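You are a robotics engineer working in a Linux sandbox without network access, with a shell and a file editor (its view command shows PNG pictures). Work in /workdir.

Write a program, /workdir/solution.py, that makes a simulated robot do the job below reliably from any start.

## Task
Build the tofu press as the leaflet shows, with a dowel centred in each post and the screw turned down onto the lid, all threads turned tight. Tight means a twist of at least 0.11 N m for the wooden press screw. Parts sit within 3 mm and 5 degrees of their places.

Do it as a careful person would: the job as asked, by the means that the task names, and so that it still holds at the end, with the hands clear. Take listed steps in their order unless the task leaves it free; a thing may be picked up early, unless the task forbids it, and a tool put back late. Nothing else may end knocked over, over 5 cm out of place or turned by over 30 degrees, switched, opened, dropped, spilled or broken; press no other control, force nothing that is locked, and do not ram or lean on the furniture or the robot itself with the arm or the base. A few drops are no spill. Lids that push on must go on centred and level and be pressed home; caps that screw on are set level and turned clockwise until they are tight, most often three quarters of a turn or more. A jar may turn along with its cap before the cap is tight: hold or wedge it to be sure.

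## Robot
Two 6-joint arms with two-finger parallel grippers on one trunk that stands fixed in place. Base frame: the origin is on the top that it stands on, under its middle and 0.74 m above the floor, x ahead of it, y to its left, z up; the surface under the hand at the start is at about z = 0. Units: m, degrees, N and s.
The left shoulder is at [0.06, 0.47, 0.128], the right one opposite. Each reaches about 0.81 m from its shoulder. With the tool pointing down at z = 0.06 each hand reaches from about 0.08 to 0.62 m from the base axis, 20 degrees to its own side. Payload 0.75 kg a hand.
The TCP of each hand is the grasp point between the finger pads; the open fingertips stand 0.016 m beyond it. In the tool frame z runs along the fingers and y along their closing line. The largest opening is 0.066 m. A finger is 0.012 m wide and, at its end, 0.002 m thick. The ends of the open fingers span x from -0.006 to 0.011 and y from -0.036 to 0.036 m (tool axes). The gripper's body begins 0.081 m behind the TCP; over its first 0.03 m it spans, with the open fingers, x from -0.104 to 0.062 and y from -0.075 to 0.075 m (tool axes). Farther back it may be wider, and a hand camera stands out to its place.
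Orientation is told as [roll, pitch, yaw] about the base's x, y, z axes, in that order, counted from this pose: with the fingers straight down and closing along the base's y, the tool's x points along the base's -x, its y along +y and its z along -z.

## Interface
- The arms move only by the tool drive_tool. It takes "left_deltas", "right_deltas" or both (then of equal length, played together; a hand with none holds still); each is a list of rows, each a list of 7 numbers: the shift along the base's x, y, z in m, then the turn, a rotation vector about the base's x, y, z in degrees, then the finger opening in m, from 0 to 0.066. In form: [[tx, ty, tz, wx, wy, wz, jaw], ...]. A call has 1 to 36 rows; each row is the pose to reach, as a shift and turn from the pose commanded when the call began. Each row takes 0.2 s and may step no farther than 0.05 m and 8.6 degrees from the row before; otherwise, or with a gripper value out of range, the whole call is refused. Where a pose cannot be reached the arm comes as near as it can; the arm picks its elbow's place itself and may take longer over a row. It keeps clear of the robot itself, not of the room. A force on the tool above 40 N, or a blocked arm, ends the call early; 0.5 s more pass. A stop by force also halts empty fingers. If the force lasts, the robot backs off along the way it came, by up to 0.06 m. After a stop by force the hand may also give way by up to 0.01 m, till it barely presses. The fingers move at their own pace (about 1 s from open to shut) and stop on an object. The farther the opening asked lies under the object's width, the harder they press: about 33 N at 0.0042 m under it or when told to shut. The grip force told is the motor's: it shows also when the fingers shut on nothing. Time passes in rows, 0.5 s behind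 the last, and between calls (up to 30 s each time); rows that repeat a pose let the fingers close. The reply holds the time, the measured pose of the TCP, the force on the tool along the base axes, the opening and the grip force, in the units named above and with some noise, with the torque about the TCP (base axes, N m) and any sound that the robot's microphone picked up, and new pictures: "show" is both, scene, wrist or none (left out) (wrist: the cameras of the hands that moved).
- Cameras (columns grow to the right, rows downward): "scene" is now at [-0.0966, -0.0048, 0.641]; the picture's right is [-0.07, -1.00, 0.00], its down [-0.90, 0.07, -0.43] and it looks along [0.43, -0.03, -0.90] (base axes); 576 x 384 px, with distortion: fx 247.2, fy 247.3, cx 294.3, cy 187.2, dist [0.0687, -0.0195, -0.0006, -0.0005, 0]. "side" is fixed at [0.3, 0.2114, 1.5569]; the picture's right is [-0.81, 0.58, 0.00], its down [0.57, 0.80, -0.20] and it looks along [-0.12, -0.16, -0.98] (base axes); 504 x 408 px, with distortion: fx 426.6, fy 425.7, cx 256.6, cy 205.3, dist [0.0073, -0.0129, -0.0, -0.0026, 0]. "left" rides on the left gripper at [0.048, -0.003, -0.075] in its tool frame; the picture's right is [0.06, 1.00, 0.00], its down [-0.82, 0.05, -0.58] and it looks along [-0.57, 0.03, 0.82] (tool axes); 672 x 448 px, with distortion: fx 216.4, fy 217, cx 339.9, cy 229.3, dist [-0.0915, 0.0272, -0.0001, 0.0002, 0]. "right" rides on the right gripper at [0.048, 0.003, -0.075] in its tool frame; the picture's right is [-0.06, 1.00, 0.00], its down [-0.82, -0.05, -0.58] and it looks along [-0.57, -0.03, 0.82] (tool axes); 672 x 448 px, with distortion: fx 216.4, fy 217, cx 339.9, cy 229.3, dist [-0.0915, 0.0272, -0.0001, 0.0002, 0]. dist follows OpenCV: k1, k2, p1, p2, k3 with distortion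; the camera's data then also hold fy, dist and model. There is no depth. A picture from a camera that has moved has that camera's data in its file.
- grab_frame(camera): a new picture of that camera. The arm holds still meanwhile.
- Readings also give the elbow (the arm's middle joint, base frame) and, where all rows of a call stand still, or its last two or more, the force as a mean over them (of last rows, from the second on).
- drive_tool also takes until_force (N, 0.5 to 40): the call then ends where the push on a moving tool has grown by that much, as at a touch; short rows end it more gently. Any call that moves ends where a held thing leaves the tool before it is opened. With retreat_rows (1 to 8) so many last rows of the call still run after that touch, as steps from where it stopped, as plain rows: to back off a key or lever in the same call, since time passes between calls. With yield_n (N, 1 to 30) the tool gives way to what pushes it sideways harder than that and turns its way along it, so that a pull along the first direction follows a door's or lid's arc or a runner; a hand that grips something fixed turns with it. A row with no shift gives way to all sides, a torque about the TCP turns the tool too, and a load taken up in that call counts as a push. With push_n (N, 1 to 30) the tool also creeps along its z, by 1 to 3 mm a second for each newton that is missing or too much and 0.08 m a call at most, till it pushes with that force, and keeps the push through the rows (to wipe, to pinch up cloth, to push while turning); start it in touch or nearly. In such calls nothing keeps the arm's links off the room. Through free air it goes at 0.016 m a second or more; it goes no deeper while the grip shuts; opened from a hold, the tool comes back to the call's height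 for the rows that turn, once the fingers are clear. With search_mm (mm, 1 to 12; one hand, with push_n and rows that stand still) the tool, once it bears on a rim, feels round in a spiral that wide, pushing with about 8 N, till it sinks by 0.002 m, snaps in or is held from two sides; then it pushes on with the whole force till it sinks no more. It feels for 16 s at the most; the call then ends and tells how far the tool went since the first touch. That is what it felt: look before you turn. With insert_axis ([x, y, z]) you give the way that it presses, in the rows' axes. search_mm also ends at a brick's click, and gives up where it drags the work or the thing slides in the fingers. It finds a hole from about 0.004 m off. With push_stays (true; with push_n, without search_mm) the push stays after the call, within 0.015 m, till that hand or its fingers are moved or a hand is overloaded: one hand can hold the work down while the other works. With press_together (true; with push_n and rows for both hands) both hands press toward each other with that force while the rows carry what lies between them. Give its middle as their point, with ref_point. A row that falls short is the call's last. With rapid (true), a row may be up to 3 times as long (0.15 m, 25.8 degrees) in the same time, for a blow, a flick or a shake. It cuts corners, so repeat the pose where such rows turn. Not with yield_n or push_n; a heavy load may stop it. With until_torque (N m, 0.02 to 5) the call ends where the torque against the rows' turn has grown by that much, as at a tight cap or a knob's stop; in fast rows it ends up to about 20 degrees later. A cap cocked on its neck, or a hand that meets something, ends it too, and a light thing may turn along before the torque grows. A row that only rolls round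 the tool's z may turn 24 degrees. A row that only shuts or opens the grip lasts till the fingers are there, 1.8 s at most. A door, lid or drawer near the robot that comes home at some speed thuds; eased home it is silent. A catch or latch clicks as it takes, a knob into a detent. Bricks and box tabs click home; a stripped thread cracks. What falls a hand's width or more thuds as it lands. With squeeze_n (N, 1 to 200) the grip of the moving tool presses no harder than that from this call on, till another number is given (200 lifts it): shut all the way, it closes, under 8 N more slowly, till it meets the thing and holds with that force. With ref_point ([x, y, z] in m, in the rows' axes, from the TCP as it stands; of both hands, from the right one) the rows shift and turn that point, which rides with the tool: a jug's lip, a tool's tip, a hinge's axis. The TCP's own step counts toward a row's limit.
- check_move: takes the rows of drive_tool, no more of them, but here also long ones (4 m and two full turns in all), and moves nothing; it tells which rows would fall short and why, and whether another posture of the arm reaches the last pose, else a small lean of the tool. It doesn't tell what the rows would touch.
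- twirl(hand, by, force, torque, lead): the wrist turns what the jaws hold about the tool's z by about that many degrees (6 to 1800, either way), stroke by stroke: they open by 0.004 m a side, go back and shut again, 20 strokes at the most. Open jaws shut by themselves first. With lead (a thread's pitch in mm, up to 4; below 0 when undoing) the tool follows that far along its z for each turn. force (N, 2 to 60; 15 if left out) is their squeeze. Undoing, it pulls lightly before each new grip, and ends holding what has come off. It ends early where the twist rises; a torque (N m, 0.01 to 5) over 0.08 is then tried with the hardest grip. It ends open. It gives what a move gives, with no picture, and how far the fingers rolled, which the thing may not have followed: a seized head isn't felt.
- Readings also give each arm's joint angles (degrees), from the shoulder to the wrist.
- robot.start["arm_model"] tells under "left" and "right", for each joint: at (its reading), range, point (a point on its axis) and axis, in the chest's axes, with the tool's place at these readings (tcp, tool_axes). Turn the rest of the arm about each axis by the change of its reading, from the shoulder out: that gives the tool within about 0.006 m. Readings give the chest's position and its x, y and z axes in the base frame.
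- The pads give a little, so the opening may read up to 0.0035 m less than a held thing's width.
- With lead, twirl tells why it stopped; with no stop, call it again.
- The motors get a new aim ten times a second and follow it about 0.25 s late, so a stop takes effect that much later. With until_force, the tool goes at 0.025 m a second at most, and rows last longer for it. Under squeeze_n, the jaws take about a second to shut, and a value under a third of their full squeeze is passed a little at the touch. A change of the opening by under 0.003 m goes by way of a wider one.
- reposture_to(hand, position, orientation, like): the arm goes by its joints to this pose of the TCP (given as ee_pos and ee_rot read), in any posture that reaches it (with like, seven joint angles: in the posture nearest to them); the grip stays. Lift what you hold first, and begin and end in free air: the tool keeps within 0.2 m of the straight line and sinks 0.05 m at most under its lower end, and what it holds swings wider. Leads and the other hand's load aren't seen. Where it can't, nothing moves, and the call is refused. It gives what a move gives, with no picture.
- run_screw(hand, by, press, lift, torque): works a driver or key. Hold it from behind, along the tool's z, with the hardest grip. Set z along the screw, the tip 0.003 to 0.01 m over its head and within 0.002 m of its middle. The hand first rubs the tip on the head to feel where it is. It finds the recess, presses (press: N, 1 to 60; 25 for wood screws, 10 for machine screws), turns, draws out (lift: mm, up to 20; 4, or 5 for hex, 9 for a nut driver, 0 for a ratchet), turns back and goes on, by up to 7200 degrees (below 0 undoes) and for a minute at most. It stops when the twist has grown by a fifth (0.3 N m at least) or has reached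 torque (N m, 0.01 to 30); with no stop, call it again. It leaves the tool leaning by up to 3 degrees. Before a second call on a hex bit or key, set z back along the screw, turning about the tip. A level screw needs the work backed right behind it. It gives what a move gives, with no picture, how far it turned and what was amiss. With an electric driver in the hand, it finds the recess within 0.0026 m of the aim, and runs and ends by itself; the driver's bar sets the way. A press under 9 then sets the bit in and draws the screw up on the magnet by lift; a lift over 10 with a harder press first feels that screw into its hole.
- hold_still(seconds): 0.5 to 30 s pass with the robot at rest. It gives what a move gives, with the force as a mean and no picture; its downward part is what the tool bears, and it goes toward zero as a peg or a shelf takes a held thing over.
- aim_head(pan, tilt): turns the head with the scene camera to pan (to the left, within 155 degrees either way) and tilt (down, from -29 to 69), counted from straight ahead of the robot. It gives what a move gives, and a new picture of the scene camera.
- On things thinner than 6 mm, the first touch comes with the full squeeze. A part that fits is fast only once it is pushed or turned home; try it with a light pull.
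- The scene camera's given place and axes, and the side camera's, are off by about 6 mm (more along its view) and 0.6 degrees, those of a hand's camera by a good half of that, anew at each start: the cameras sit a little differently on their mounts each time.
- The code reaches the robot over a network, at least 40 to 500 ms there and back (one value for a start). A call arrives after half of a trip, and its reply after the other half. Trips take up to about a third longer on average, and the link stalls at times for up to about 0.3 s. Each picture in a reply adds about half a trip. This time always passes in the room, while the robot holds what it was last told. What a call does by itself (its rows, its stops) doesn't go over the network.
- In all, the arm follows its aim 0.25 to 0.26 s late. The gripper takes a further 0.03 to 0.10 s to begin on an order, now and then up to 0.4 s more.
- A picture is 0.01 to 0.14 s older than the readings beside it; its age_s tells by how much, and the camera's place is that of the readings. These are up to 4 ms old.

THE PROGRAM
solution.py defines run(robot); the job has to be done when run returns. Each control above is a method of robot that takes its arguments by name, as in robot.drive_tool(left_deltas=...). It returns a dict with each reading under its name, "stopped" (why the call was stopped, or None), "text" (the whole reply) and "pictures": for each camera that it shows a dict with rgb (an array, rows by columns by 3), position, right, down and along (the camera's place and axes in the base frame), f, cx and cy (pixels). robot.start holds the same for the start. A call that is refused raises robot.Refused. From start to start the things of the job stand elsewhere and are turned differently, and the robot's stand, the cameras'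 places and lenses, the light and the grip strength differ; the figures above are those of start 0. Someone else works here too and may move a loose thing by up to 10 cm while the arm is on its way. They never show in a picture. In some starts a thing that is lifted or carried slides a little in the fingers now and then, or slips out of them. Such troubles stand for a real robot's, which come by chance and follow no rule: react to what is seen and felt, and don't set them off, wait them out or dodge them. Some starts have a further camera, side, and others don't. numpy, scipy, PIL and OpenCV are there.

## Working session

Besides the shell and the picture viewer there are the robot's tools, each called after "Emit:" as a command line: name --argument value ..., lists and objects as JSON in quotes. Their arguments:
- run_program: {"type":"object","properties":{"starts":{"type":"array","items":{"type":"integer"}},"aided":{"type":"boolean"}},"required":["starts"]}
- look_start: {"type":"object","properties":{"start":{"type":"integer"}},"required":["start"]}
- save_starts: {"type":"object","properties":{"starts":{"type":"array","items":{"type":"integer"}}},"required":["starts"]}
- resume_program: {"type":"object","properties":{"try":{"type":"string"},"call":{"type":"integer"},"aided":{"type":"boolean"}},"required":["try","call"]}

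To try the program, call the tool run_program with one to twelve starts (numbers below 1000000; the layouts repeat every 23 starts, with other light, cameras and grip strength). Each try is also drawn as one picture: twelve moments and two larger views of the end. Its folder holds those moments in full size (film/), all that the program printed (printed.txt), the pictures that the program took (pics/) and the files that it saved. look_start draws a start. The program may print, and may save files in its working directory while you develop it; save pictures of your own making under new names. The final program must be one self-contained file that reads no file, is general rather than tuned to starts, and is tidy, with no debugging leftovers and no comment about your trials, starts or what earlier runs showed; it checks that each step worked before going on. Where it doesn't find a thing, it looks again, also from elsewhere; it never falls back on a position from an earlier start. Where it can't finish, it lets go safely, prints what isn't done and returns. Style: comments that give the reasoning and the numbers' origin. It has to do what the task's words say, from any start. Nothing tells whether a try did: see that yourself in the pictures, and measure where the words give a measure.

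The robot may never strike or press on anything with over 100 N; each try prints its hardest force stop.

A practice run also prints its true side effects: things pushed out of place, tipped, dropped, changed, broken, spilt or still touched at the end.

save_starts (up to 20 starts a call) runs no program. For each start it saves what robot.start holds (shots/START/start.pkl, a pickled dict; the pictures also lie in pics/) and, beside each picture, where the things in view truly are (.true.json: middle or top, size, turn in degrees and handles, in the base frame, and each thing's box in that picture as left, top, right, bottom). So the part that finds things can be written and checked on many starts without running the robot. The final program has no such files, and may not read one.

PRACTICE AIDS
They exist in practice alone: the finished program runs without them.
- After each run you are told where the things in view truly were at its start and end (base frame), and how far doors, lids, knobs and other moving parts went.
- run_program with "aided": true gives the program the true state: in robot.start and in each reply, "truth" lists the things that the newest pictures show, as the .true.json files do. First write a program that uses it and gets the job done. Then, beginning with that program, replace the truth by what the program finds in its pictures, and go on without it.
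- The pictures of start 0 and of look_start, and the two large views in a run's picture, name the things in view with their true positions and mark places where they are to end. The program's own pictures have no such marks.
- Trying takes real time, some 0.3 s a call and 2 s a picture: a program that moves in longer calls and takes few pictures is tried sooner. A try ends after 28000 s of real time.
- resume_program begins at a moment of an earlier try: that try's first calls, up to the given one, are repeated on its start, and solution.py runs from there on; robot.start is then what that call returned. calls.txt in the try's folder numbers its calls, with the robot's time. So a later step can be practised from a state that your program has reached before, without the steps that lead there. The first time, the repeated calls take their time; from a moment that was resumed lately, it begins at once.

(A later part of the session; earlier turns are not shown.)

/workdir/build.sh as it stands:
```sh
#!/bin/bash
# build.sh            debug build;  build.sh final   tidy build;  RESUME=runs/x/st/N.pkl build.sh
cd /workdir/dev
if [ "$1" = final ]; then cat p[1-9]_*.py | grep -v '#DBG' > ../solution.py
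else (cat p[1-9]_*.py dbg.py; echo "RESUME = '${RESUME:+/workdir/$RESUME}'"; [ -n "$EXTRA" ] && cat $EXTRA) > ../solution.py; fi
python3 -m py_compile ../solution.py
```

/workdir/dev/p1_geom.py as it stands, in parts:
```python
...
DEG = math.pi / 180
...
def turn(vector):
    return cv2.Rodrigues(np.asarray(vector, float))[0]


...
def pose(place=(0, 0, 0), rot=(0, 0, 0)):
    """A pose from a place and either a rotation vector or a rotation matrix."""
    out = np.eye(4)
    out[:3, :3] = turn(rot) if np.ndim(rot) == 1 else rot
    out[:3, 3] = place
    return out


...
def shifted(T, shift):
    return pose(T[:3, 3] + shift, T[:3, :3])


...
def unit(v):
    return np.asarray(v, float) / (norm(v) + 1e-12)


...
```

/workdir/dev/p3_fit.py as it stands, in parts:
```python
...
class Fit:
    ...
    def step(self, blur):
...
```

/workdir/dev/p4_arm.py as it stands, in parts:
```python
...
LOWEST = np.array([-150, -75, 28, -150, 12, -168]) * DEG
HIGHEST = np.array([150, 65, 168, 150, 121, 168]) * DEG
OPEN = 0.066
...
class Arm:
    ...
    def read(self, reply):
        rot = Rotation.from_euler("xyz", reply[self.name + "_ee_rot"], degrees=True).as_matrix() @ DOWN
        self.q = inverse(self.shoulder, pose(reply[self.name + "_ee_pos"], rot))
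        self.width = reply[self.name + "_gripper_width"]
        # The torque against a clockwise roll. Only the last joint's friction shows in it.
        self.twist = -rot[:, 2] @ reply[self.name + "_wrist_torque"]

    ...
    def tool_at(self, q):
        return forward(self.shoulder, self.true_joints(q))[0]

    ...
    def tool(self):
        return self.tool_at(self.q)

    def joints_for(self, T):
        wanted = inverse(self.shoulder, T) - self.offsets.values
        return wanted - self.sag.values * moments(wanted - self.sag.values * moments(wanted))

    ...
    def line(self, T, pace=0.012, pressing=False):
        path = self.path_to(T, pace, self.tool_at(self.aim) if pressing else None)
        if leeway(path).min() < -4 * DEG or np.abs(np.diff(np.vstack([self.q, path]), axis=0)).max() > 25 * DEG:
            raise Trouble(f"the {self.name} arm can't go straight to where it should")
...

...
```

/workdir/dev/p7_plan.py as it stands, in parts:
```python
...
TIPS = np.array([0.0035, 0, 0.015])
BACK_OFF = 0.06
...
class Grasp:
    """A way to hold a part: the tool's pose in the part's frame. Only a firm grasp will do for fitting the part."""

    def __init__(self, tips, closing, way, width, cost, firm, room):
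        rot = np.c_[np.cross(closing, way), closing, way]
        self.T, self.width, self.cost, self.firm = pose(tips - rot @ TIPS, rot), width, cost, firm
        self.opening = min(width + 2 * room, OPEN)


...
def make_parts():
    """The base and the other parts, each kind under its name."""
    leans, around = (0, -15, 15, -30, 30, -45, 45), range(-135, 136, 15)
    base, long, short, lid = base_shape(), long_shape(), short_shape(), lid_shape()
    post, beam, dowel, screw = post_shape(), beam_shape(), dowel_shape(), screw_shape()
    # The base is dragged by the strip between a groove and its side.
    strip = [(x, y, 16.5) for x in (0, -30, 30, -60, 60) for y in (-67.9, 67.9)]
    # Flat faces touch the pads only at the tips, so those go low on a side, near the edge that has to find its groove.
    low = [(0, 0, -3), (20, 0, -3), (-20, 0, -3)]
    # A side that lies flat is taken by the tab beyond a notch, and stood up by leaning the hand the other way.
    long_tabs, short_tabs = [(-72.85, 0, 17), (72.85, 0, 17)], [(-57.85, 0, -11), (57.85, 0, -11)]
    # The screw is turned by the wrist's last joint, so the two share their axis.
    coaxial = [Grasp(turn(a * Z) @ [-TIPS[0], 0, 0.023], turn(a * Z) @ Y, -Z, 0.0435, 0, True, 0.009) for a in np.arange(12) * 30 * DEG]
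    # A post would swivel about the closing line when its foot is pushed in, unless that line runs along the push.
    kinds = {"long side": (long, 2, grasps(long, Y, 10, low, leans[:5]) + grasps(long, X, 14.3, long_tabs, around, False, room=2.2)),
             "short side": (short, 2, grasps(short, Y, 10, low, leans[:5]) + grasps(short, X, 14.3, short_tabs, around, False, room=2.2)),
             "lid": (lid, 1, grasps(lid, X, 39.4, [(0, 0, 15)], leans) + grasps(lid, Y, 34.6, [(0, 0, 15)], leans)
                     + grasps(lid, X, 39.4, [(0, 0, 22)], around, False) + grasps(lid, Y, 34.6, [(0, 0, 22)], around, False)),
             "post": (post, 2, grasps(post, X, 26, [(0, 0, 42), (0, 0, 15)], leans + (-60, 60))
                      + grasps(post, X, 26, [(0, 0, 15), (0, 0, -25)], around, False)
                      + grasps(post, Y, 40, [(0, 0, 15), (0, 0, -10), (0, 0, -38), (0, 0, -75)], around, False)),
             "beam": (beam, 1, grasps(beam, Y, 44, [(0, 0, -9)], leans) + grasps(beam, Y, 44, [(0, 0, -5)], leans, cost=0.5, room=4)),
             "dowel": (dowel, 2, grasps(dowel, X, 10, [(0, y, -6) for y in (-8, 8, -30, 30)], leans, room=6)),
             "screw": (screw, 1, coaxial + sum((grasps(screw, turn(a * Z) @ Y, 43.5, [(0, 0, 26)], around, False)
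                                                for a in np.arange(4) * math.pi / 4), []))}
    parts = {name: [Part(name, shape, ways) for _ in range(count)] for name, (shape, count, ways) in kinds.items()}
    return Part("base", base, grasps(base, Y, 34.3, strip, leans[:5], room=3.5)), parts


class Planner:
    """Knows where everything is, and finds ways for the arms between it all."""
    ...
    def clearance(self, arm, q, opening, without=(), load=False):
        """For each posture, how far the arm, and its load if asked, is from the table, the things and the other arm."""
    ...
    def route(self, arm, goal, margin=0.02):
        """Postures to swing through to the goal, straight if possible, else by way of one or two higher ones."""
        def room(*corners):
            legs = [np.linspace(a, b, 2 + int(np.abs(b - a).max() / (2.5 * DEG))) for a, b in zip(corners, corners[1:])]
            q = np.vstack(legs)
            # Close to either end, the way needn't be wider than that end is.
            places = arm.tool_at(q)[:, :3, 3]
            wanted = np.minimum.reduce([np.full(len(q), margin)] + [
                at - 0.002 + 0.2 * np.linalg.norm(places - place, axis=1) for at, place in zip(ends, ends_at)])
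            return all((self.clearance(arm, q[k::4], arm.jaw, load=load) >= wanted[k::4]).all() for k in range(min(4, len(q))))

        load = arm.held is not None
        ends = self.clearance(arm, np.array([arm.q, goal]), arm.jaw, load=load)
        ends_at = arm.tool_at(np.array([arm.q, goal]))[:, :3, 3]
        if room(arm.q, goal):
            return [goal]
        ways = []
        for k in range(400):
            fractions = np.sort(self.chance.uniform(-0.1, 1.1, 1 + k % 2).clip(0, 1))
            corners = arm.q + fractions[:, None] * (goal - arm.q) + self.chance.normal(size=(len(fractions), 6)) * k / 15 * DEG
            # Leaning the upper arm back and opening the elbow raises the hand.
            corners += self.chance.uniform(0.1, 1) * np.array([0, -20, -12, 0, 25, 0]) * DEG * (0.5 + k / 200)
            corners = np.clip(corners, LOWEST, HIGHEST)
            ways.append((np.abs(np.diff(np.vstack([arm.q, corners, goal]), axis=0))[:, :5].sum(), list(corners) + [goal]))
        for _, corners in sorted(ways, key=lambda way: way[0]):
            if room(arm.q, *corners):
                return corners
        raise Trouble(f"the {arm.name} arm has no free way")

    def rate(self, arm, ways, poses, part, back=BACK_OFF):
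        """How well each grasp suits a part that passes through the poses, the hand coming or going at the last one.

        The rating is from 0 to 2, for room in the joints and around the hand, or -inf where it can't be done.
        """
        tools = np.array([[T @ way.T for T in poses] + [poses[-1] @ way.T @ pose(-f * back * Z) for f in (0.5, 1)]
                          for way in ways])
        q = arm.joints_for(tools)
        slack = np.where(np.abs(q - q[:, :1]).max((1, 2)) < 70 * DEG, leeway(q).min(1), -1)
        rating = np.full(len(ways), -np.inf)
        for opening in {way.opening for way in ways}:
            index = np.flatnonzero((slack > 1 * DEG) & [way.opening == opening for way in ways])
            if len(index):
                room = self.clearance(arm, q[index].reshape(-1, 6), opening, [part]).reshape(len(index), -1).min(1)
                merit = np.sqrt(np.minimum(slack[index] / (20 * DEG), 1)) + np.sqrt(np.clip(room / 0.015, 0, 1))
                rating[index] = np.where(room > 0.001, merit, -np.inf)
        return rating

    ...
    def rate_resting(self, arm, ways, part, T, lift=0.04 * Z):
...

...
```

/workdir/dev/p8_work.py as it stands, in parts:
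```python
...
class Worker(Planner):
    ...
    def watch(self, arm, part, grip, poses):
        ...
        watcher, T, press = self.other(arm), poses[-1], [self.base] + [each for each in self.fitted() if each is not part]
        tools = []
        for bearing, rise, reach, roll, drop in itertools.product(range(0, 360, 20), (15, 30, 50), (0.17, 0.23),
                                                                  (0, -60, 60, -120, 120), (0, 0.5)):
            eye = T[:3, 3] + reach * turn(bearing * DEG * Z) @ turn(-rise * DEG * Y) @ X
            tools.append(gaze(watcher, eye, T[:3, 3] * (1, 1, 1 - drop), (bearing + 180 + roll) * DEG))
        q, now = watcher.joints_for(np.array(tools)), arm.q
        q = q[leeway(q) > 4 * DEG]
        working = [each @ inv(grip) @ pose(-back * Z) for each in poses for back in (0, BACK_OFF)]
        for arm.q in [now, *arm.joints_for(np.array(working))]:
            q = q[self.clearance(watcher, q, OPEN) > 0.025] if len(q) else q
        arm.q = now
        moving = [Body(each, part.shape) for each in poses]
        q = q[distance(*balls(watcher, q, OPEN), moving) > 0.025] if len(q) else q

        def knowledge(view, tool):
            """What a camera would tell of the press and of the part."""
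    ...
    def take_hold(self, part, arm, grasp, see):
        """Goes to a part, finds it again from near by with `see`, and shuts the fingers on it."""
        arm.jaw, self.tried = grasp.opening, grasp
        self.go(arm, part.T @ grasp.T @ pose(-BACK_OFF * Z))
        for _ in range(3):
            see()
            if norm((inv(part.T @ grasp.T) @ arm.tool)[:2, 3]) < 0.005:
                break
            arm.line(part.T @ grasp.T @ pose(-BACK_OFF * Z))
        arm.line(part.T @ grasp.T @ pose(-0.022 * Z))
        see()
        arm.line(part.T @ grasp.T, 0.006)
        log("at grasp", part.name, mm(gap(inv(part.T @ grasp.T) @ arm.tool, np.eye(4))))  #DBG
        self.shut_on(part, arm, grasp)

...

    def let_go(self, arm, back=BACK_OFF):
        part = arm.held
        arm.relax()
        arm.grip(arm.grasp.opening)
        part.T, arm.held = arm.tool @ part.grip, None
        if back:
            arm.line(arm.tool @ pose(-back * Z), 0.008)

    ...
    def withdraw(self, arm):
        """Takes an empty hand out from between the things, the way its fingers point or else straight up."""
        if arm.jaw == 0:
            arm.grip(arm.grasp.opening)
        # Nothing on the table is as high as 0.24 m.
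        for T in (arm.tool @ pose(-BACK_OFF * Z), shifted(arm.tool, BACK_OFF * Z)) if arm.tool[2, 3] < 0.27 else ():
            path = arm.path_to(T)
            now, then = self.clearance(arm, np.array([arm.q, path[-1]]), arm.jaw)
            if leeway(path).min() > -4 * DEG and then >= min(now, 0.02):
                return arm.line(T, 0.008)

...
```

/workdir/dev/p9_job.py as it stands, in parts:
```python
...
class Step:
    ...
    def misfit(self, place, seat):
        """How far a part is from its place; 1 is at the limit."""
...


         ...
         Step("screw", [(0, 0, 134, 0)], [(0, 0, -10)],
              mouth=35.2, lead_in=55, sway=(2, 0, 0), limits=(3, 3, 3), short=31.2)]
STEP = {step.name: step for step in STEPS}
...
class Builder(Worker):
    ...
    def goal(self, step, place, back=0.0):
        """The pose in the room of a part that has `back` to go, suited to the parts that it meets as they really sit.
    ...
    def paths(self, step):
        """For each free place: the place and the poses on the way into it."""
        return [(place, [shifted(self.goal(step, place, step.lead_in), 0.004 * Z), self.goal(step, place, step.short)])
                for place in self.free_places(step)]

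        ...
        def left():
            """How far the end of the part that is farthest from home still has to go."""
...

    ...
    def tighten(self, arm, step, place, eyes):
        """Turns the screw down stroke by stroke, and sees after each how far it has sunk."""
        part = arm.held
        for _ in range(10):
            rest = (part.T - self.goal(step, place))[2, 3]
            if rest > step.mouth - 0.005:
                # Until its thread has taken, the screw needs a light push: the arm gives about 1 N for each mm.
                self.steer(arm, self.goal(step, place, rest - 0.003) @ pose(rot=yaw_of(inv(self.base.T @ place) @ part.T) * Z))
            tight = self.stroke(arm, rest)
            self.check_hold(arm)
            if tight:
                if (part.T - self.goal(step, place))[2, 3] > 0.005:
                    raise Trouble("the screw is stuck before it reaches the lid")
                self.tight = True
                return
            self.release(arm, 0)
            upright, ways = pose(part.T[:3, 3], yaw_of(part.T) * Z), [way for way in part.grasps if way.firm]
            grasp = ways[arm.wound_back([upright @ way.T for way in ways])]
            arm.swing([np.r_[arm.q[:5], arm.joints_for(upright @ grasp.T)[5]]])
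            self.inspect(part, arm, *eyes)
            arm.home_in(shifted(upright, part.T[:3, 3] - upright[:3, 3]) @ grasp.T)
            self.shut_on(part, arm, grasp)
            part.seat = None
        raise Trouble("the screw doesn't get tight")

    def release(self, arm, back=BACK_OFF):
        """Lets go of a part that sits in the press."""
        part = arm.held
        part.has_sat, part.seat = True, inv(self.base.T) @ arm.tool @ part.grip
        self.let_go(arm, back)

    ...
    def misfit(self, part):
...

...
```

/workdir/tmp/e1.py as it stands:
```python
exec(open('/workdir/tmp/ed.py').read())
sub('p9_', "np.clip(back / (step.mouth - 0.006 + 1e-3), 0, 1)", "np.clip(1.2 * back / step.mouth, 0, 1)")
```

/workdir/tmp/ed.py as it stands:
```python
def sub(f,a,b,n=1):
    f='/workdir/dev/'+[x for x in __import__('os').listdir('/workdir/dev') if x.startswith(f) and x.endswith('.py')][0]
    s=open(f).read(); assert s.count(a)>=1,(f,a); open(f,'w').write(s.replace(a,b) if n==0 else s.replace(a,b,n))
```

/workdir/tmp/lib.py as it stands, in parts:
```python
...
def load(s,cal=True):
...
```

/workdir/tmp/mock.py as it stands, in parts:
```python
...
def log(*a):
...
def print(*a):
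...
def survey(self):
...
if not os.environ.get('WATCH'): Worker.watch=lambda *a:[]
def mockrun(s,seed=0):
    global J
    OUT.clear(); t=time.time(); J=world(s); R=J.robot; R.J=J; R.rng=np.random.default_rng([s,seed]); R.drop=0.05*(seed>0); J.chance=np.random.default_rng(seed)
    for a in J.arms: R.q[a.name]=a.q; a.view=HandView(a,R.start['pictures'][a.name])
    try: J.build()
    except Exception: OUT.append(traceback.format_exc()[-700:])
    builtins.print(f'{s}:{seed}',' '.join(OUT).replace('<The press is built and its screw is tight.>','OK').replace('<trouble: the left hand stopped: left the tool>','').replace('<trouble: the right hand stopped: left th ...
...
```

```bash
cd /workdir && cat > tmp/y1.py <<'E'
exec(open('/workdir/tmp/mock.py').read().rsplit("if __name__",1)[0])
_r=Planner.route
def route(self,arm,goal,margin=0.02):
    try: return _r(self,arm,goal,margin)
    except Trouble:
        q=np.linspace(arm.q,goal,15); builtins.print('NOWAY',arm.q/DEG,goal/DEG,arm.held and arm.held.name,self.clearance(arm,q,arm.jaw,load=arm.held is not None)*1e3,arm.tool_at(q)[[0,-1],:3,3]); raise
Planner.route=route
def stop(self,part,paths):
    for arm in self.arms:
        ways=[w for w in part.grasps if w.firm]
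        builtins.print(part.name,part.T[:3,3],self.rate_resting(arm,ways,part,part.T),self.rate(arm,ways,paths[0],part),paths[0][0][:3,3],paths[0][1][:3,3],arm.joints_for(paths[0][0]@ways[0].T)/DEG)
    raise SystemExit
Planner.stopover=stop
mockrun(0)
E
V=1 timeout -s INT 100 python3 -u tmp/y1.py 2>&1 | cut -c1-300 | tail -40
```

```text
DRAGGED right 
PLAN long side left 4.94 cost 0.0 [ 0.   45.05 45.  ]
PLAN long side left 4.77 cost 0.15 [  0.   -45.05  45.  ]
PLAN short side left 4.81 cost 0.0 [-60.    0.   47.5]
PLAN short side left 4.67 cost 0.0 [60.   0.  47.5]
PLAN lid left 5.0 cost 0.0 [ 0.   0.  57.5]
PLAN post right 4.85 cost 0.15 [111.8   0.   68.2]
PLAN post right 3.18 cost 0.45 [-111.8    0.    68.2]
NOWAY [-52.5  -58.89 152.03  41.41  62.29 -64.87] [ 85.27  -1.67 118.9    9.7   16.17  -8.55] post [38.55 40.   28.5  15.24 13.95 19.33 24.67 25.88 11.14  8.33 -0.32 16.38 -6.28 -8.8  11.11] [[ 0.25 -0.52  0.18]
 [ 0.09 -0.01  0.15]]
trouble: the right arm has no free way
PLAN post right 3.36 cost 0.45 [-111.8    0.    68.2]
NOWAY [ -44.63   -7.77  119.6    25.68  103.81 -143.25] [ 85.27  -1.67 118.9    9.7   16.17  -8.55] post [ 40.    23.79  10.25  -0.43  -8.38 -14.06 -18.21 -21.37 -23.12 -23.33 -21.73 -17.93 -11.5   -8.71  11.1 ] [[ 0.25 -0.54  0.18]
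 [ 0.09 -0.01  0.15]]
trouble: the right arm has no free way
PLAN post right 3.27 cost 0.7 [-111.8    0.    68.2]
NOWAY [ 30.03 -32.84 140.66 -39.95  90.85 122.25] [ 85.27  -1.67 118.9    9.7   16.17  -8.55] post [ 39.92  18.16  -5.14  -6.93  -7.51  -7.02  -8.11 -10.27 -11.31 -11.3  -10.31  -7.59  -9.78  -4.69  11.1 ] [[ 0.23 -0.52  0.18]
 [ 0.09 -0.01  0.15]]
trouble: the right arm has no free way
PLAN post right 3.09 cost 0.7 [-111.8    0.    68.2]
NOWAY [ -48.25   -7.66  119.49   24.47  104.57 -144.96] [ 85.27  -1.67 118.9    9.7   16.17  -8.55] post [ 40.    23.12   9.65  -0.81  -8.76 -14.65 -18.83 -21.55 -22.89 -22.76 -20.95 -17.1  -10.99  -8.67  11.11] [[ 0.24 -0.55  0.18]
 [ 0.09 -0.01  0.15]]
trouble: the right arm has no free way
PLAN post right 3.02 cost 0.95 [-111.8    0.    68.2]
NOWAY [ 14.39 -14.61 126.53 -38.8   89.58 126.96] [ 85.27  -1.67 118.9    9.7   16.17  -8.55] post [ 40.    23.46  -4.49  -6.42  -6.87 -12.73 -16.97 -19.72 -21.01 -20.74 -18.75 -14.78  -9.2   -7.15  11.11] [[ 0.29 -0.54  0.18]
 [ 0.09 -0.01  0.15]]
trouble: the right arm has no free way
PLAN post right 2.8 cost 0.95 [-111.8    0.    68.2]
PLAN beam right 4.72 cost 0.0 [  0.    0.  115.2]
PLAN dowel right 3.94 cost 0.44999999999999996 [112.    0.  127.7]
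REFIT dowel 1 2.7925675216389285 [  0.   -30.5    9.39]
PLAN dowel right 3.68 cost 0.0 [-112.     0.   127.7]
REFIT dowel 1 2.860791924866499 [  0.  -26.5   9. ]
screw [ 0.43 -0.29  0.05] [-inf -inf -inf -inf -inf -inf -inf -inf -inf -inf -inf -inf] [-inf -inf -inf -inf -inf -inf -inf -inf -inf -inf -inf -inf] [ 0.24 -0.    0.21] [ 0.24 -0.    0.19] [-68.43  39.34  24.75  -0.49 114.75 -66.37]
screw [ 0.43 -0.29  0.05] [2.   2.   2.   1.87 -inf 2.   2.   2.   2.   2.   2.   2.  ] [-inf -inf -inf -inf -inf -inf -inf -inf -inf -inf -inf -inf] [ 0.24 -0.    0.21] [ 0.24 -0.    0.19] [ 68.28  35.19  32.05   0.53 111.03  72.08]
```

```bash
cd /workdir && python3 - <<'E'
exec(open('tmp/ed.py').read())
sub('p7_','''            corners = np.clip(corners, LOWEST, HIGHEST)
''','''            # An end that lies down between things is left or reached from above, or from behind the hand.
            above = [arm.joints_for(shifted(T, self.chance.uniform(0.02, 0.16) * unit(Z - T[:3, 2] * self.chance.uniform())))
                     for T in arm.tool_at(np.array([arm.q, goal]))]
            first, middle, last = (k % 3 and self.chance.random() < 0.7 for _ in range(3))
            corners = np.clip(above[:1] * first + list(corners) * (middle or not (first or last)) + above[1:] * last, LOWEST, HIGHEST)
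''')
sub('p7_','for k in range(400):','for k in range(600):')
sub('p7_','* k / 15 * DEG','* k / 22 * DEG')
sub('p7_','(0.5 + k / 200)','(0.5 + k / 300)')
sub('p7_','''"""A way to hold a part: the tool's pose in the part's frame. Only a firm grasp will do for fitting the part."""

    def __init__(self, tips, closing, way, width, cost, firm, room):''','''"""A way to hold a part: the tool's pose in the part's frame. Only a firm grasp will do for fitting the part.

    The open fingers have `room` on each side; they come from, and leave to, `back` behind the grasp.
    """

    def __init__(self, tips, closing, way, width, cost, firm, room, back=BACK_OFF):''')
sub('p7_','''        self.opening = min(width + 2 * room, OPEN)
''','''        self.opening, self.back = min(width + 2 * room, OPEN), back
''')
sub('p7_','''    # The screw is turned by the wrist's last joint, so the two share their axis.
    coaxial = [Grasp(turn(a * Z) @ [-TIPS[0], 0, 0.023], turn(a * Z) @ Y, -Z, 0.0435, 0, True, 0.009) for a in np.arange(12) * 30 * DEG]''',
'''    # The screw is turned by the wrist's last joint, so the two share their axis. Over the press the arm then has little reach left.
    coaxial = [Grasp(turn(a * Z) @ [-TIPS[0], 0, 0.02], turn(a * Z) @ Y, -Z, 0.0435, 0, True, 0.009, back=0.032)
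               for a in np.arange(12) * 30 * DEG]''')
sub('p7_','def rate(self, arm, ways, poses, part, back=BACK_OFF):','def rate(self, arm, ways, poses, part):')
sub('p7_','pose(-f * back * Z)','pose(-f * way.back * Z)')
sub('p8_','''for each in poses for back in (0, BACK_OFF)]''','''for each in poses for back in (0, arm.grasp.back)]''')
sub('p8_','part.T @ grasp.T @ pose(-BACK_OFF * Z)','part.T @ grasp.T @ pose(-grasp.back * Z)',0)
sub('p8_','''    def let_go(self, arm, back=BACK_OFF):''','''    def let_go(self, arm, leave=True):''')
sub('p8_','''        if back:
            arm.line(arm.tool @ pose(-back * Z), 0.008)''','''        if leave:
            arm.line(arm.tool @ pose(-arm.grasp.back * Z), 0.008)''')
sub('p8_','''        for T in (arm.tool @ pose(-BACK_OFF * Z), shifted(arm.tool, BACK_OFF * Z)) if arm.tool[2, 3] < 0.27 else ():
            path''','''        for back, way in itertools.product((BACK_OFF, BACK_OFF / 2), (-arm.tool[:3, 2], Z)) if arm.tool[2, 3] < 0.27 else ():
            T = shifted(arm.tool, back * way)
            path''')
sub('p9_','def release(self, arm, back=BACK_OFF):','def release(self, arm, leave=True):')
sub('p9_','self.let_go(arm, back)','self.let_go(arm, leave)')
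sub('p9_','self.release(arm, 0)','self.release(arm, leave=False)')
sub('p9_','mouth=35.2, lead_in=55','mouth=35.2, lead_in=46')
sub('p9_','''        return [(place, [shifted(self.goal(step, place, step.lead_in), 0.004 * Z), self.goal(step, place, step.short)])''','''        end = step.short * (step.name != "screw")
        return [(place, [shifted(self.goal(step, place, step.lead_in), 0.004 * Z), self.goal(step, place, end)])''')
E
sed -i 's/^def mockrun(s,seed=0):/import signal\ndef _to(*a): raise RuntimeError("TIMEOUT")\nsignal.signal(signal.SIGALRM,_to)\ndef mockrun(s,seed=0):\n    signal.alarm(int(os.environ.get("TO",90)))/; s/OUT.append(traceback.format_exc()\[-700:\])/OUT.append("TIMEOUT" if "TIMEOUT" in traceback.format_exc() else traceback.format_exc()[-700:])/' tmp/mock.py
(WATCH=1 timeout 200 python3 tmp/mock.py 0 1 > tmp/m0.txt 2>&1 &  WATCH=1 timeout 200 python3 tmp/mock.py 2 3 > tmp/m1.txt 2>&1; wait); cat tmp/m0.txt tmp/m1.txt
```

```text
0:0 drag loL4.9 loL4.8 shL4.8 shL4.7 liL5.0 poR4.8 poR3.2 beR4.7 doR3.9 re-do1 doR3.7 re-do1 scR4.6 OK [] 910s cpu 47
1:0 drag loL4.9 loL4.8 shL4.8 shL4.7 liL4.7 poR4.8 poR4.6 beR4.8 doR3.8 re-do1 doR3.5 re-do1 scR4.6 OK [] 926s cpu 56
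2:0 via-beR via-liL drag loL4.9 loL4.7 shL4.8 shL4.6 liL4.9 poR4.8 poR3.4 beR4.6 doR3.8 re-do1 doR2.9 re-do1 scR4.6 OK [] 968s cpu 67
3:0 drag loL4.9 loL4.8 shL4.8 shL4.7 liL4.9 poR4.7 poR4.4 beR4.6 doR3.7 re-do1 doR3.7 re-do1 scR4.1 OK [] 881s cpu 50
```

```bash
cd /workdir && python3 - <<'E'
import pickle
v=[pickle.load(open(f'shots/{s}/start.pkl','rb'))['left_ee_pos'][0] for s in (23,36)]
open('dev/x9.py','w').write(f'''OVERDO = {tuple(v)}
def AFTER(job):
    if job.tight: job.survey(); log('after', [round(job.misfit(p), 2) if p.seat is not None else None for p in job.parts])
''')
E
EXTRA=x9.py ./build.sh; (nice -n 19 timeout 2400 python3 tmp/mock.py 4 5 6 7 8 9 10 11 12 13 14 15 16 17 18 19 20 21 22 > tmp/m2.txt 2>&1 &)
```

```text
(no output)
```

Emit:
run_program --starts '[23,24,25,26,33,36]' --aided true

```text
start 23: the program ran to its end; ended at 1438 s after 879 calls; force stops 0; side effects: none; picture: runs/025_start23/film.png
truly, at the start (base frame, m): tofu press base middle [0.371, -0.027, 0.02], turned 7.0 degrees; long mould side middle [0.417, 0.371, 0.04], turned -114.0 degrees; short mould side middle [0.307, 0.43, 0.038], turned -114.0 degrees; press post middle [0.26, -0.521, 0.082], turned 94.0 degrees; beam dowel middle [0.36, -0.212, 0.024], turned -92.0 degrees; long mould side middle [0.362, 0.395, 0.04], turned -114.0 degrees; short mould side middle [0.252, 0.454, 0.038], turned -114.0 degrees; press post middle [0.126, -0.216, 0.082], turned 21.0 degrees; beam dowel middle [0.358, -0.282, 0.024], turned -92.0 degrees; mould lid middle [0.288, 0.226, 0.048], turned -116.0 degrees; press beam middle [0.271, -0.309, 0.033], turned -92.0 degrees; wooden press screw middle [0.439, -0.29, 0.049], turned 91.0 degrees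; blue draining board middle [0.308, 0.359, 0.011], turned -114.0 degrees; blue draining board middle [0.371, -0.313, 0.018], turned -92.0 degrees; tofu press leaflet middle [0.631, 0.112, 0.133], turned -90.0 degrees
truly, at the end (base frame, m): tofu press base middle [0.258, -0.012, 0.02], turned -3.0 degrees; long mould side middle [0.256, -0.058, 0.065], turned -3.0 degrees; short mould side middle [0.318, -0.016, 0.068], turned -93.0 degrees; press post middle [0.37, -0.018, 0.088], turned -3.0 degrees; beam dowel middle [0.369, -0.02, 0.146], turned 177.0 degrees; long mould side middle [0.261, 0.032, 0.065], turned -3.0 degrees; short mould side middle [0.198, -0.01, 0.068], turned 87.0 degrees; press post middle [0.145, -0.006, 0.088], turned -3.0 degrees; beam dowel middle [0.145, -0.008, 0.146], turned 177.0 degrees; mould lid middle [0.258, -0.011, 0.078], turned 177.0 degrees; press beam middle [0.257, -0.013, 0.135], turned -3.0 degrees; wooden press screw middle [0.257, -0.013, 0.155], turned 177.0 degrees; blue draining board middle [0.308, 0.359, 0.011], turned -114.0 degrees; blue draining board middle [0.371, -0.312, 0.018], turned -92.0 degrees
74 trouble: the press isn't where it was
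832 trouble: the screw isn't where it was let go
838 The press is built and its screw is tight.
879 1438s END cpu 204

start 24: the program ran to its end; ended at 1755 s after 944 calls; force stops 0; side effects: none; picture: runs/025_start24/film.png
truly, at the start (base frame, m): tofu press base middle [0.359, 0.014, 0.02], turned 119.0 degrees; long mould side middle [0.475, 0.433, 0.04], turned -89.0 degrees; short mould side middle [0.35, 0.442, 0.038], turned -89.0 degrees; press post middle [0.293, -0.412, 0.092], turned -38.0 degrees; beam dowel middle [0.338, -0.24, 0.024], turned -97.0 degrees; long mould side middle [0.415, 0.432, 0.04], turned -89.0 degrees; short mould side middle [0.29, 0.441, 0.038], turned -89.0 degrees; press post middle [0.552, -0.248, 0.082], turned -127.0 degrees; beam dowel middle [0.329, -0.309, 0.024], turned -97.0 degrees; mould lid middle [0.166, 0.327, 0.038], turned 50.0 degrees; press beam middle [0.218, -0.379, 0.033], turned -92.0 degrees; wooden press screw middle [0.54, -0.411, 0.039], turned 32.0 degrees; blue draining board middle [0.381, 0.377, 0.011], turned -89.0 degrees; tofu press leaflet middle [0.625, 0.015, 0.133], turned -90.0 degrees; blue draining board middle [0.34, -0.342, 0.018], turned -97.0 degrees
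truly, at the end (base frame, m): tofu press base middle [0.242, -0.003, 0.02], turned 176.0 degrees; long mould side middle [0.24, -0.049, 0.065], turned -4.0 degrees; short mould side middle [0.182, 0.0, 0.068], turned 86.0 degrees; press post middle [0.354, -0.012, 0.088], turned -4.0 degrees; beam dowel middle [0.131, 0.006, 0.146], turned 176.0 degrees; long mould side middle [0.246, 0.041, 0.065], turned -4.0 degrees; short mould side middle [0.303, -0.009, 0.068], turned 86.0 degrees; press post middle [0.131, 0.005, 0.088], turned 176.0 degrees; beam dowel middle [0.354, -0.015, 0.146], turned 175.0 degrees; mould lid middle [0.242, -0.002, 0.078], turned 176.0 degrees; press beam middle [0.242, -0.004, 0.135], turned -4.0 degrees; wooden press screw middle [0.242, -0.004, 0.155], turned -179.0 degrees; blue draining board middle [0.38, 0.377, 0.011], turned -89.0 degrees; blue draining board middle [0.34, -0.341, 0.018], turned -97.0 degrees
50 trouble: the press isn't where it was
733 trouble: the screw isn't where it was let go
902 Not done: a dowel isn't in its place
944 1755s END cpu 253

start 25: the program ran to its end; ended at 2424 s after 1291 calls; force stops 0; side effects: none; picture: runs/025_start25/film.png
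truly, at the start (base frame, m): tofu press base middle [0.389, 0.017, 0.02], turned 79.0 degrees; long mould side middle [0.412, 0.477, 0.04], turned -79.0 degrees; short mould side middle [0.288, 0.464, 0.038], turned -79.0 degrees; press post middle [0.115, -0.255, 0.082], turned -155.0 degrees; beam dowel middle [0.354, -0.209, 0.024], turned -88.0 degrees; long mould side middle [0.353, 0.466, 0.04], turned -79.0 degrees; short mould side middle [0.229, 0.453, 0.038], turned -79.0 degrees; press post middle [0.324, -0.532, 0.082], turned -121.0 degrees; beam dowel middle [0.356, -0.279, 0.024], turned -88.0 degrees; mould lid middle [0.098, 0.148, 0.038], turned -15.0 degrees; press beam middle [0.193, -0.072, 0.021], turned 104.0 degrees; wooden press screw middle [0.396, -0.339, 0.049], turned -170.0 degrees; blue draining board middle [0.329, 0.406, 0.011], turned -79.0 degrees; tofu press leaflet middle [0.625, -0.017, 0.133], turned -89.0 degrees; blue draining board middle [0.372, -0.309, 0.018], turned -88.0 degrees
truly, at the end (base frame, m): tofu press base middle [0.258, -0.016, 0.02], turned -3.0 degrees; long mould side middle [0.26, 0.028, 0.065], turned 177.0 degrees; short mould side middle [0.199, -0.014, 0.068], turned -93.0 degrees; press post middle [0.369, -0.022, 0.088], turned 177.0 degrees; beam dowel middle [0.144, -0.011, 0.146], turned 178.0 degrees; long mould side middle [0.256, -0.062, 0.065], turned -3.0 degrees; short mould side middle [0.318, -0.02, 0.068], turned 87.0 degrees; press post middle [0.144, -0.01, 0.088], turned -3.0 degrees; beam dowel middle [0.369, -0.021, 0.146], turned 178.0 degrees; mould lid middle [0.257, -0.016, 0.078], turned 177.0 degrees; press beam middle [0.257, -0.016, 0.135], turned -3.0 degrees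; wooden press screw middle [0.257, -0.016, 0.17], turned -153.0 degrees; blue draining board middle [0.329, 0.406, 0.011], turned -79.0 degrees; blue draining board middle [0.372, -0.308, 0.018], turned -88.0 degrees
91 trouble: the press isn't where it was
590 trouble: the dowel can't be taken where it lies
634 trouble: the dowel can't be taken where it lies
794 trouble: the screw isn't where it was let go
876 trouble: the screw isn't where it was let go
943 trouble: the screw isn't where it was let go
961 a picture is left out: the left hand stopped: stopped in row 18 (left hand): the arm was blocked (upper arm on something outside); the commanded pose is now the measured one
1009 trouble: the screw isn't where it was let go
1078 trouble: the screw isn't where it was let go
1158 trouble: the screw can't be turned
1202 trouble: the screw can't be turned
1246 trouble: the screw can't be turned
1289 trouble: the screw can't be turned
1291 Not done: a screw isn't in its place; the screw isn't tight
1291 2424s END cpu 355

start 26: the program ran to its end; ended at 1684 s after 863 calls; force stops 0; side effects: none; picture: runs/025_start26/film.png
truly, at the start (base frame, m): tofu press base middle [0.199, -0.027, 0.02], turned 5.0 degrees; long mould side middle [0.45, 0.437, 0.04], turned -90.0 degrees; short mould side middle [0.326, 0.448, 0.038], turned -90.0 degrees; press post middle [0.336, -0.421, 0.092], turned 103.0 degrees; beam dowel middle [0.354, -0.249, 0.024], turned -89.0 degrees; long mould side middle [0.39, 0.437, 0.04], turned -90.0 degrees; short mould side middle [0.266, 0.448, 0.038], turned -90.0 degrees; press post middle [0.349, -0.363, 0.092], turned 12.0 degrees; beam dowel middle [0.355, -0.319, 0.024], turned -89.0 degrees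; mould lid middle [0.21, 0.218, 0.044], turned -44.0 degrees; press beam middle [0.27, -0.351, 0.033], turned -89.0 degrees; wooden press screw middle [0.162, -0.348, 0.039], turned 177.0 degrees; blue draining board middle [0.355, 0.382, 0.011], turned -90.0 degrees; blue draining board middle [0.37, -0.349, 0.018], turned -89.0 degrees; tofu press leaflet middle [0.629, 0.049, 0.133], turned -91.0 degrees
truly, at the end (base frame, m): tofu press base middle [0.246, -0.006, 0.02], turned -2.0 degrees; long mould side middle [0.245, -0.051, 0.065], turned -2.0 degrees; short mould side middle [0.186, -0.003, 0.068], turned -92.0 degrees; press post middle [0.134, -0.001, 0.088], turned 177.0 degrees; beam dowel middle [0.135, 0.001, 0.146], turned 176.0 degrees; long mould side middle [0.248, 0.039, 0.065], turned 178.0 degrees; short mould side middle [0.307, -0.008, 0.068], turned 88.0 degrees; press post middle [0.358, -0.009, 0.088], turned 178.0 degrees; beam dowel middle [0.358, -0.011, 0.146], turned 178.0 degrees; mould lid middle [0.246, -0.004, 0.078], turned 178.0 degrees; press beam middle [0.246, -0.006, 0.135], turned 178.0 degrees; wooden press screw middle [0.246, -0.006, 0.155], turned 127.0 degrees; blue draining board middle [0.355, 0.383, 0.011], turned -90.0 degrees; blue draining board middle [0.369, -0.348, 0.018], turned -89.0 degrees
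50 trouble: the press isn't where it was
615 trouble: the right hand stopped: out of reach
661 trouble: a screw isn't found
821 The press is built and its screw is tight.
863 1684s END cpu 339

start 33: the program ran to its end; ended at 1538 s after 744 calls; force stops 0; side effects: none; picture: runs/025_start33/film.png
truly, at the start (base frame, m): tofu press base middle [0.29, 0.034, 0.02], turned 12.0 degrees; long mould side middle [0.395, 0.48, 0.04], turned -88.0 degrees; short mould side middle [0.269, 0.486, 0.038], turned -88.0 degrees; press post middle [0.426, -0.348, 0.092], turned -36.0 degrees; beam dowel middle [0.29, -0.179, 0.024], turned -90.0 degrees; long mould side middle [0.335, 0.478, 0.04], turned -88.0 degrees; short mould side middle [0.209, 0.485, 0.038], turned -88.0 degrees; press post middle [0.414, -0.254, 0.092], turned -126.0 degrees; beam dowel middle [0.29, -0.249, 0.024], turned -90.0 degrees; mould lid middle [0.291, 0.235, 0.044], turned -83.0 degrees; press beam middle [0.205, -0.28, 0.033], turned -90.0 degrees; wooden press screw middle [0.441, -0.462, 0.039], turned -174.0 degrees; tofu press leaflet middle [0.567, -0.01, 0.133], turned -94.0 degrees; blue draining board middle [0.305, -0.28, 0.018], turned -90.0 degrees; blue draining board middle [0.301, 0.422, 0.011], turned -88.0 degrees
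truly, at the end (base frame, m): tofu press base middle [0.264, -0.008, 0.02], turned -3.0 degrees; long mould side middle [0.266, 0.037, 0.065], turned 177.0 degrees; short mould side middle [0.205, -0.005, 0.068], turned 87.0 degrees; press post middle [0.149, -0.002, 0.088], turned -3.0 degrees; beam dowel middle [0.375, -0.014, 0.146], turned 178.0 degrees; long mould side middle [0.262, -0.054, 0.065], turned 177.0 degrees; short mould side middle [0.324, -0.012, 0.068], turned 87.0 degrees; press post middle [0.375, -0.014, 0.088], turned 177.0 degrees; beam dowel middle [0.15, -0.002, 0.146], turned 177.0 degrees; mould lid middle [0.264, -0.007, 0.078], turned 177.0 degrees; press beam middle [0.262, -0.008, 0.135], turned -3.0 degrees; wooden press screw middle [0.262, -0.008, 0.155], turned 7.0 degrees; blue draining board middle [0.301, 0.422, 0.011], turned -88.0 degrees; blue draining board middle [0.305, -0.279, 0.018], turned -90.0 degrees
159 trouble: the left hand stopped: out of reach
702 Not done: a lid isn't in its place
744 1538s END cpu 192

start 36: the program ran to its end; ended at 1467 s after 762 calls; force stops 0; side effects: none; picture: runs/025_start36/film.png
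truly, at the start (base frame, m): tofu press base middle [0.306, 0.031, 0.02], turned 149.0 degrees; long mould side middle [0.43, 0.461, 0.04], turned -88.0 degrees; short mould side middle [0.305, 0.467, 0.038], turned -88.0 degrees; press post middle [0.596, -0.317, 0.082], turned -56.0 degrees; beam dowel middle [0.334, -0.271, 0.024], turned -96.0 degrees; long mould side middle [0.37, 0.459, 0.04], turned -88.0 degrees; short mould side middle [0.245, 0.465, 0.038], turned -88.0 degrees; press post middle [0.529, -0.282, 0.082], turned -92.0 degrees; beam dowel middle [0.326, -0.341, 0.024], turned -96.0 degrees; mould lid middle [0.596, 0.338, 0.038], turned -122.0 degrees; press beam middle [0.202, -0.332, 0.027], turned 95.0 degrees; wooden press screw middle [0.36, -0.446, 0.049], turned 109.0 degrees; blue draining board middle [0.337, 0.403, 0.011], turned -88.0 degrees; tofu press leaflet middle [0.627, -0.021, 0.133], turned -92.0 degrees; blue draining board middle [0.338, -0.373, 0.018], turned -96.0 degrees
truly, at the end (base frame, m): tofu press base middle [0.252, -0.007, 0.02], turned -178.0 degrees; long mould side middle [0.254, -0.052, 0.065], turned 2.0 degrees; short mould side middle [0.313, -0.005, 0.068], turned -88.0 degrees; press post middle [0.138, -0.011, 0.088], turned 2.0 degrees; beam dowel middle [0.138, -0.01, 0.146], turned -178.0 degrees; long mould side middle [0.25, 0.038, 0.065], turned 2.0 degrees; short mould side middle [0.192, -0.009, 0.068], turned -87.0 degrees; press post middle [0.363, -0.003, 0.088], turned 2.0 degrees; beam dowel middle [0.363, -0.003, 0.146], turned -178.0 degrees; mould lid middle [0.252, -0.006, 0.078], turned -178.0 degrees; press beam middle [0.25, -0.007, 0.135], turned -178.0 degrees; wooden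 press screw middle [0.25, -0.007, 0.155], turned -58.0 degrees; blue draining board middle [0.337, 0.403, 0.011], turned -88.0 degrees; blue draining board middle [0.338, -0.371, 0.018], turned -96.0 degrees
713 trouble: the screw isn't where it was let go
720 The press is built and its screw is tight.
762 1467s END cpu 207
```

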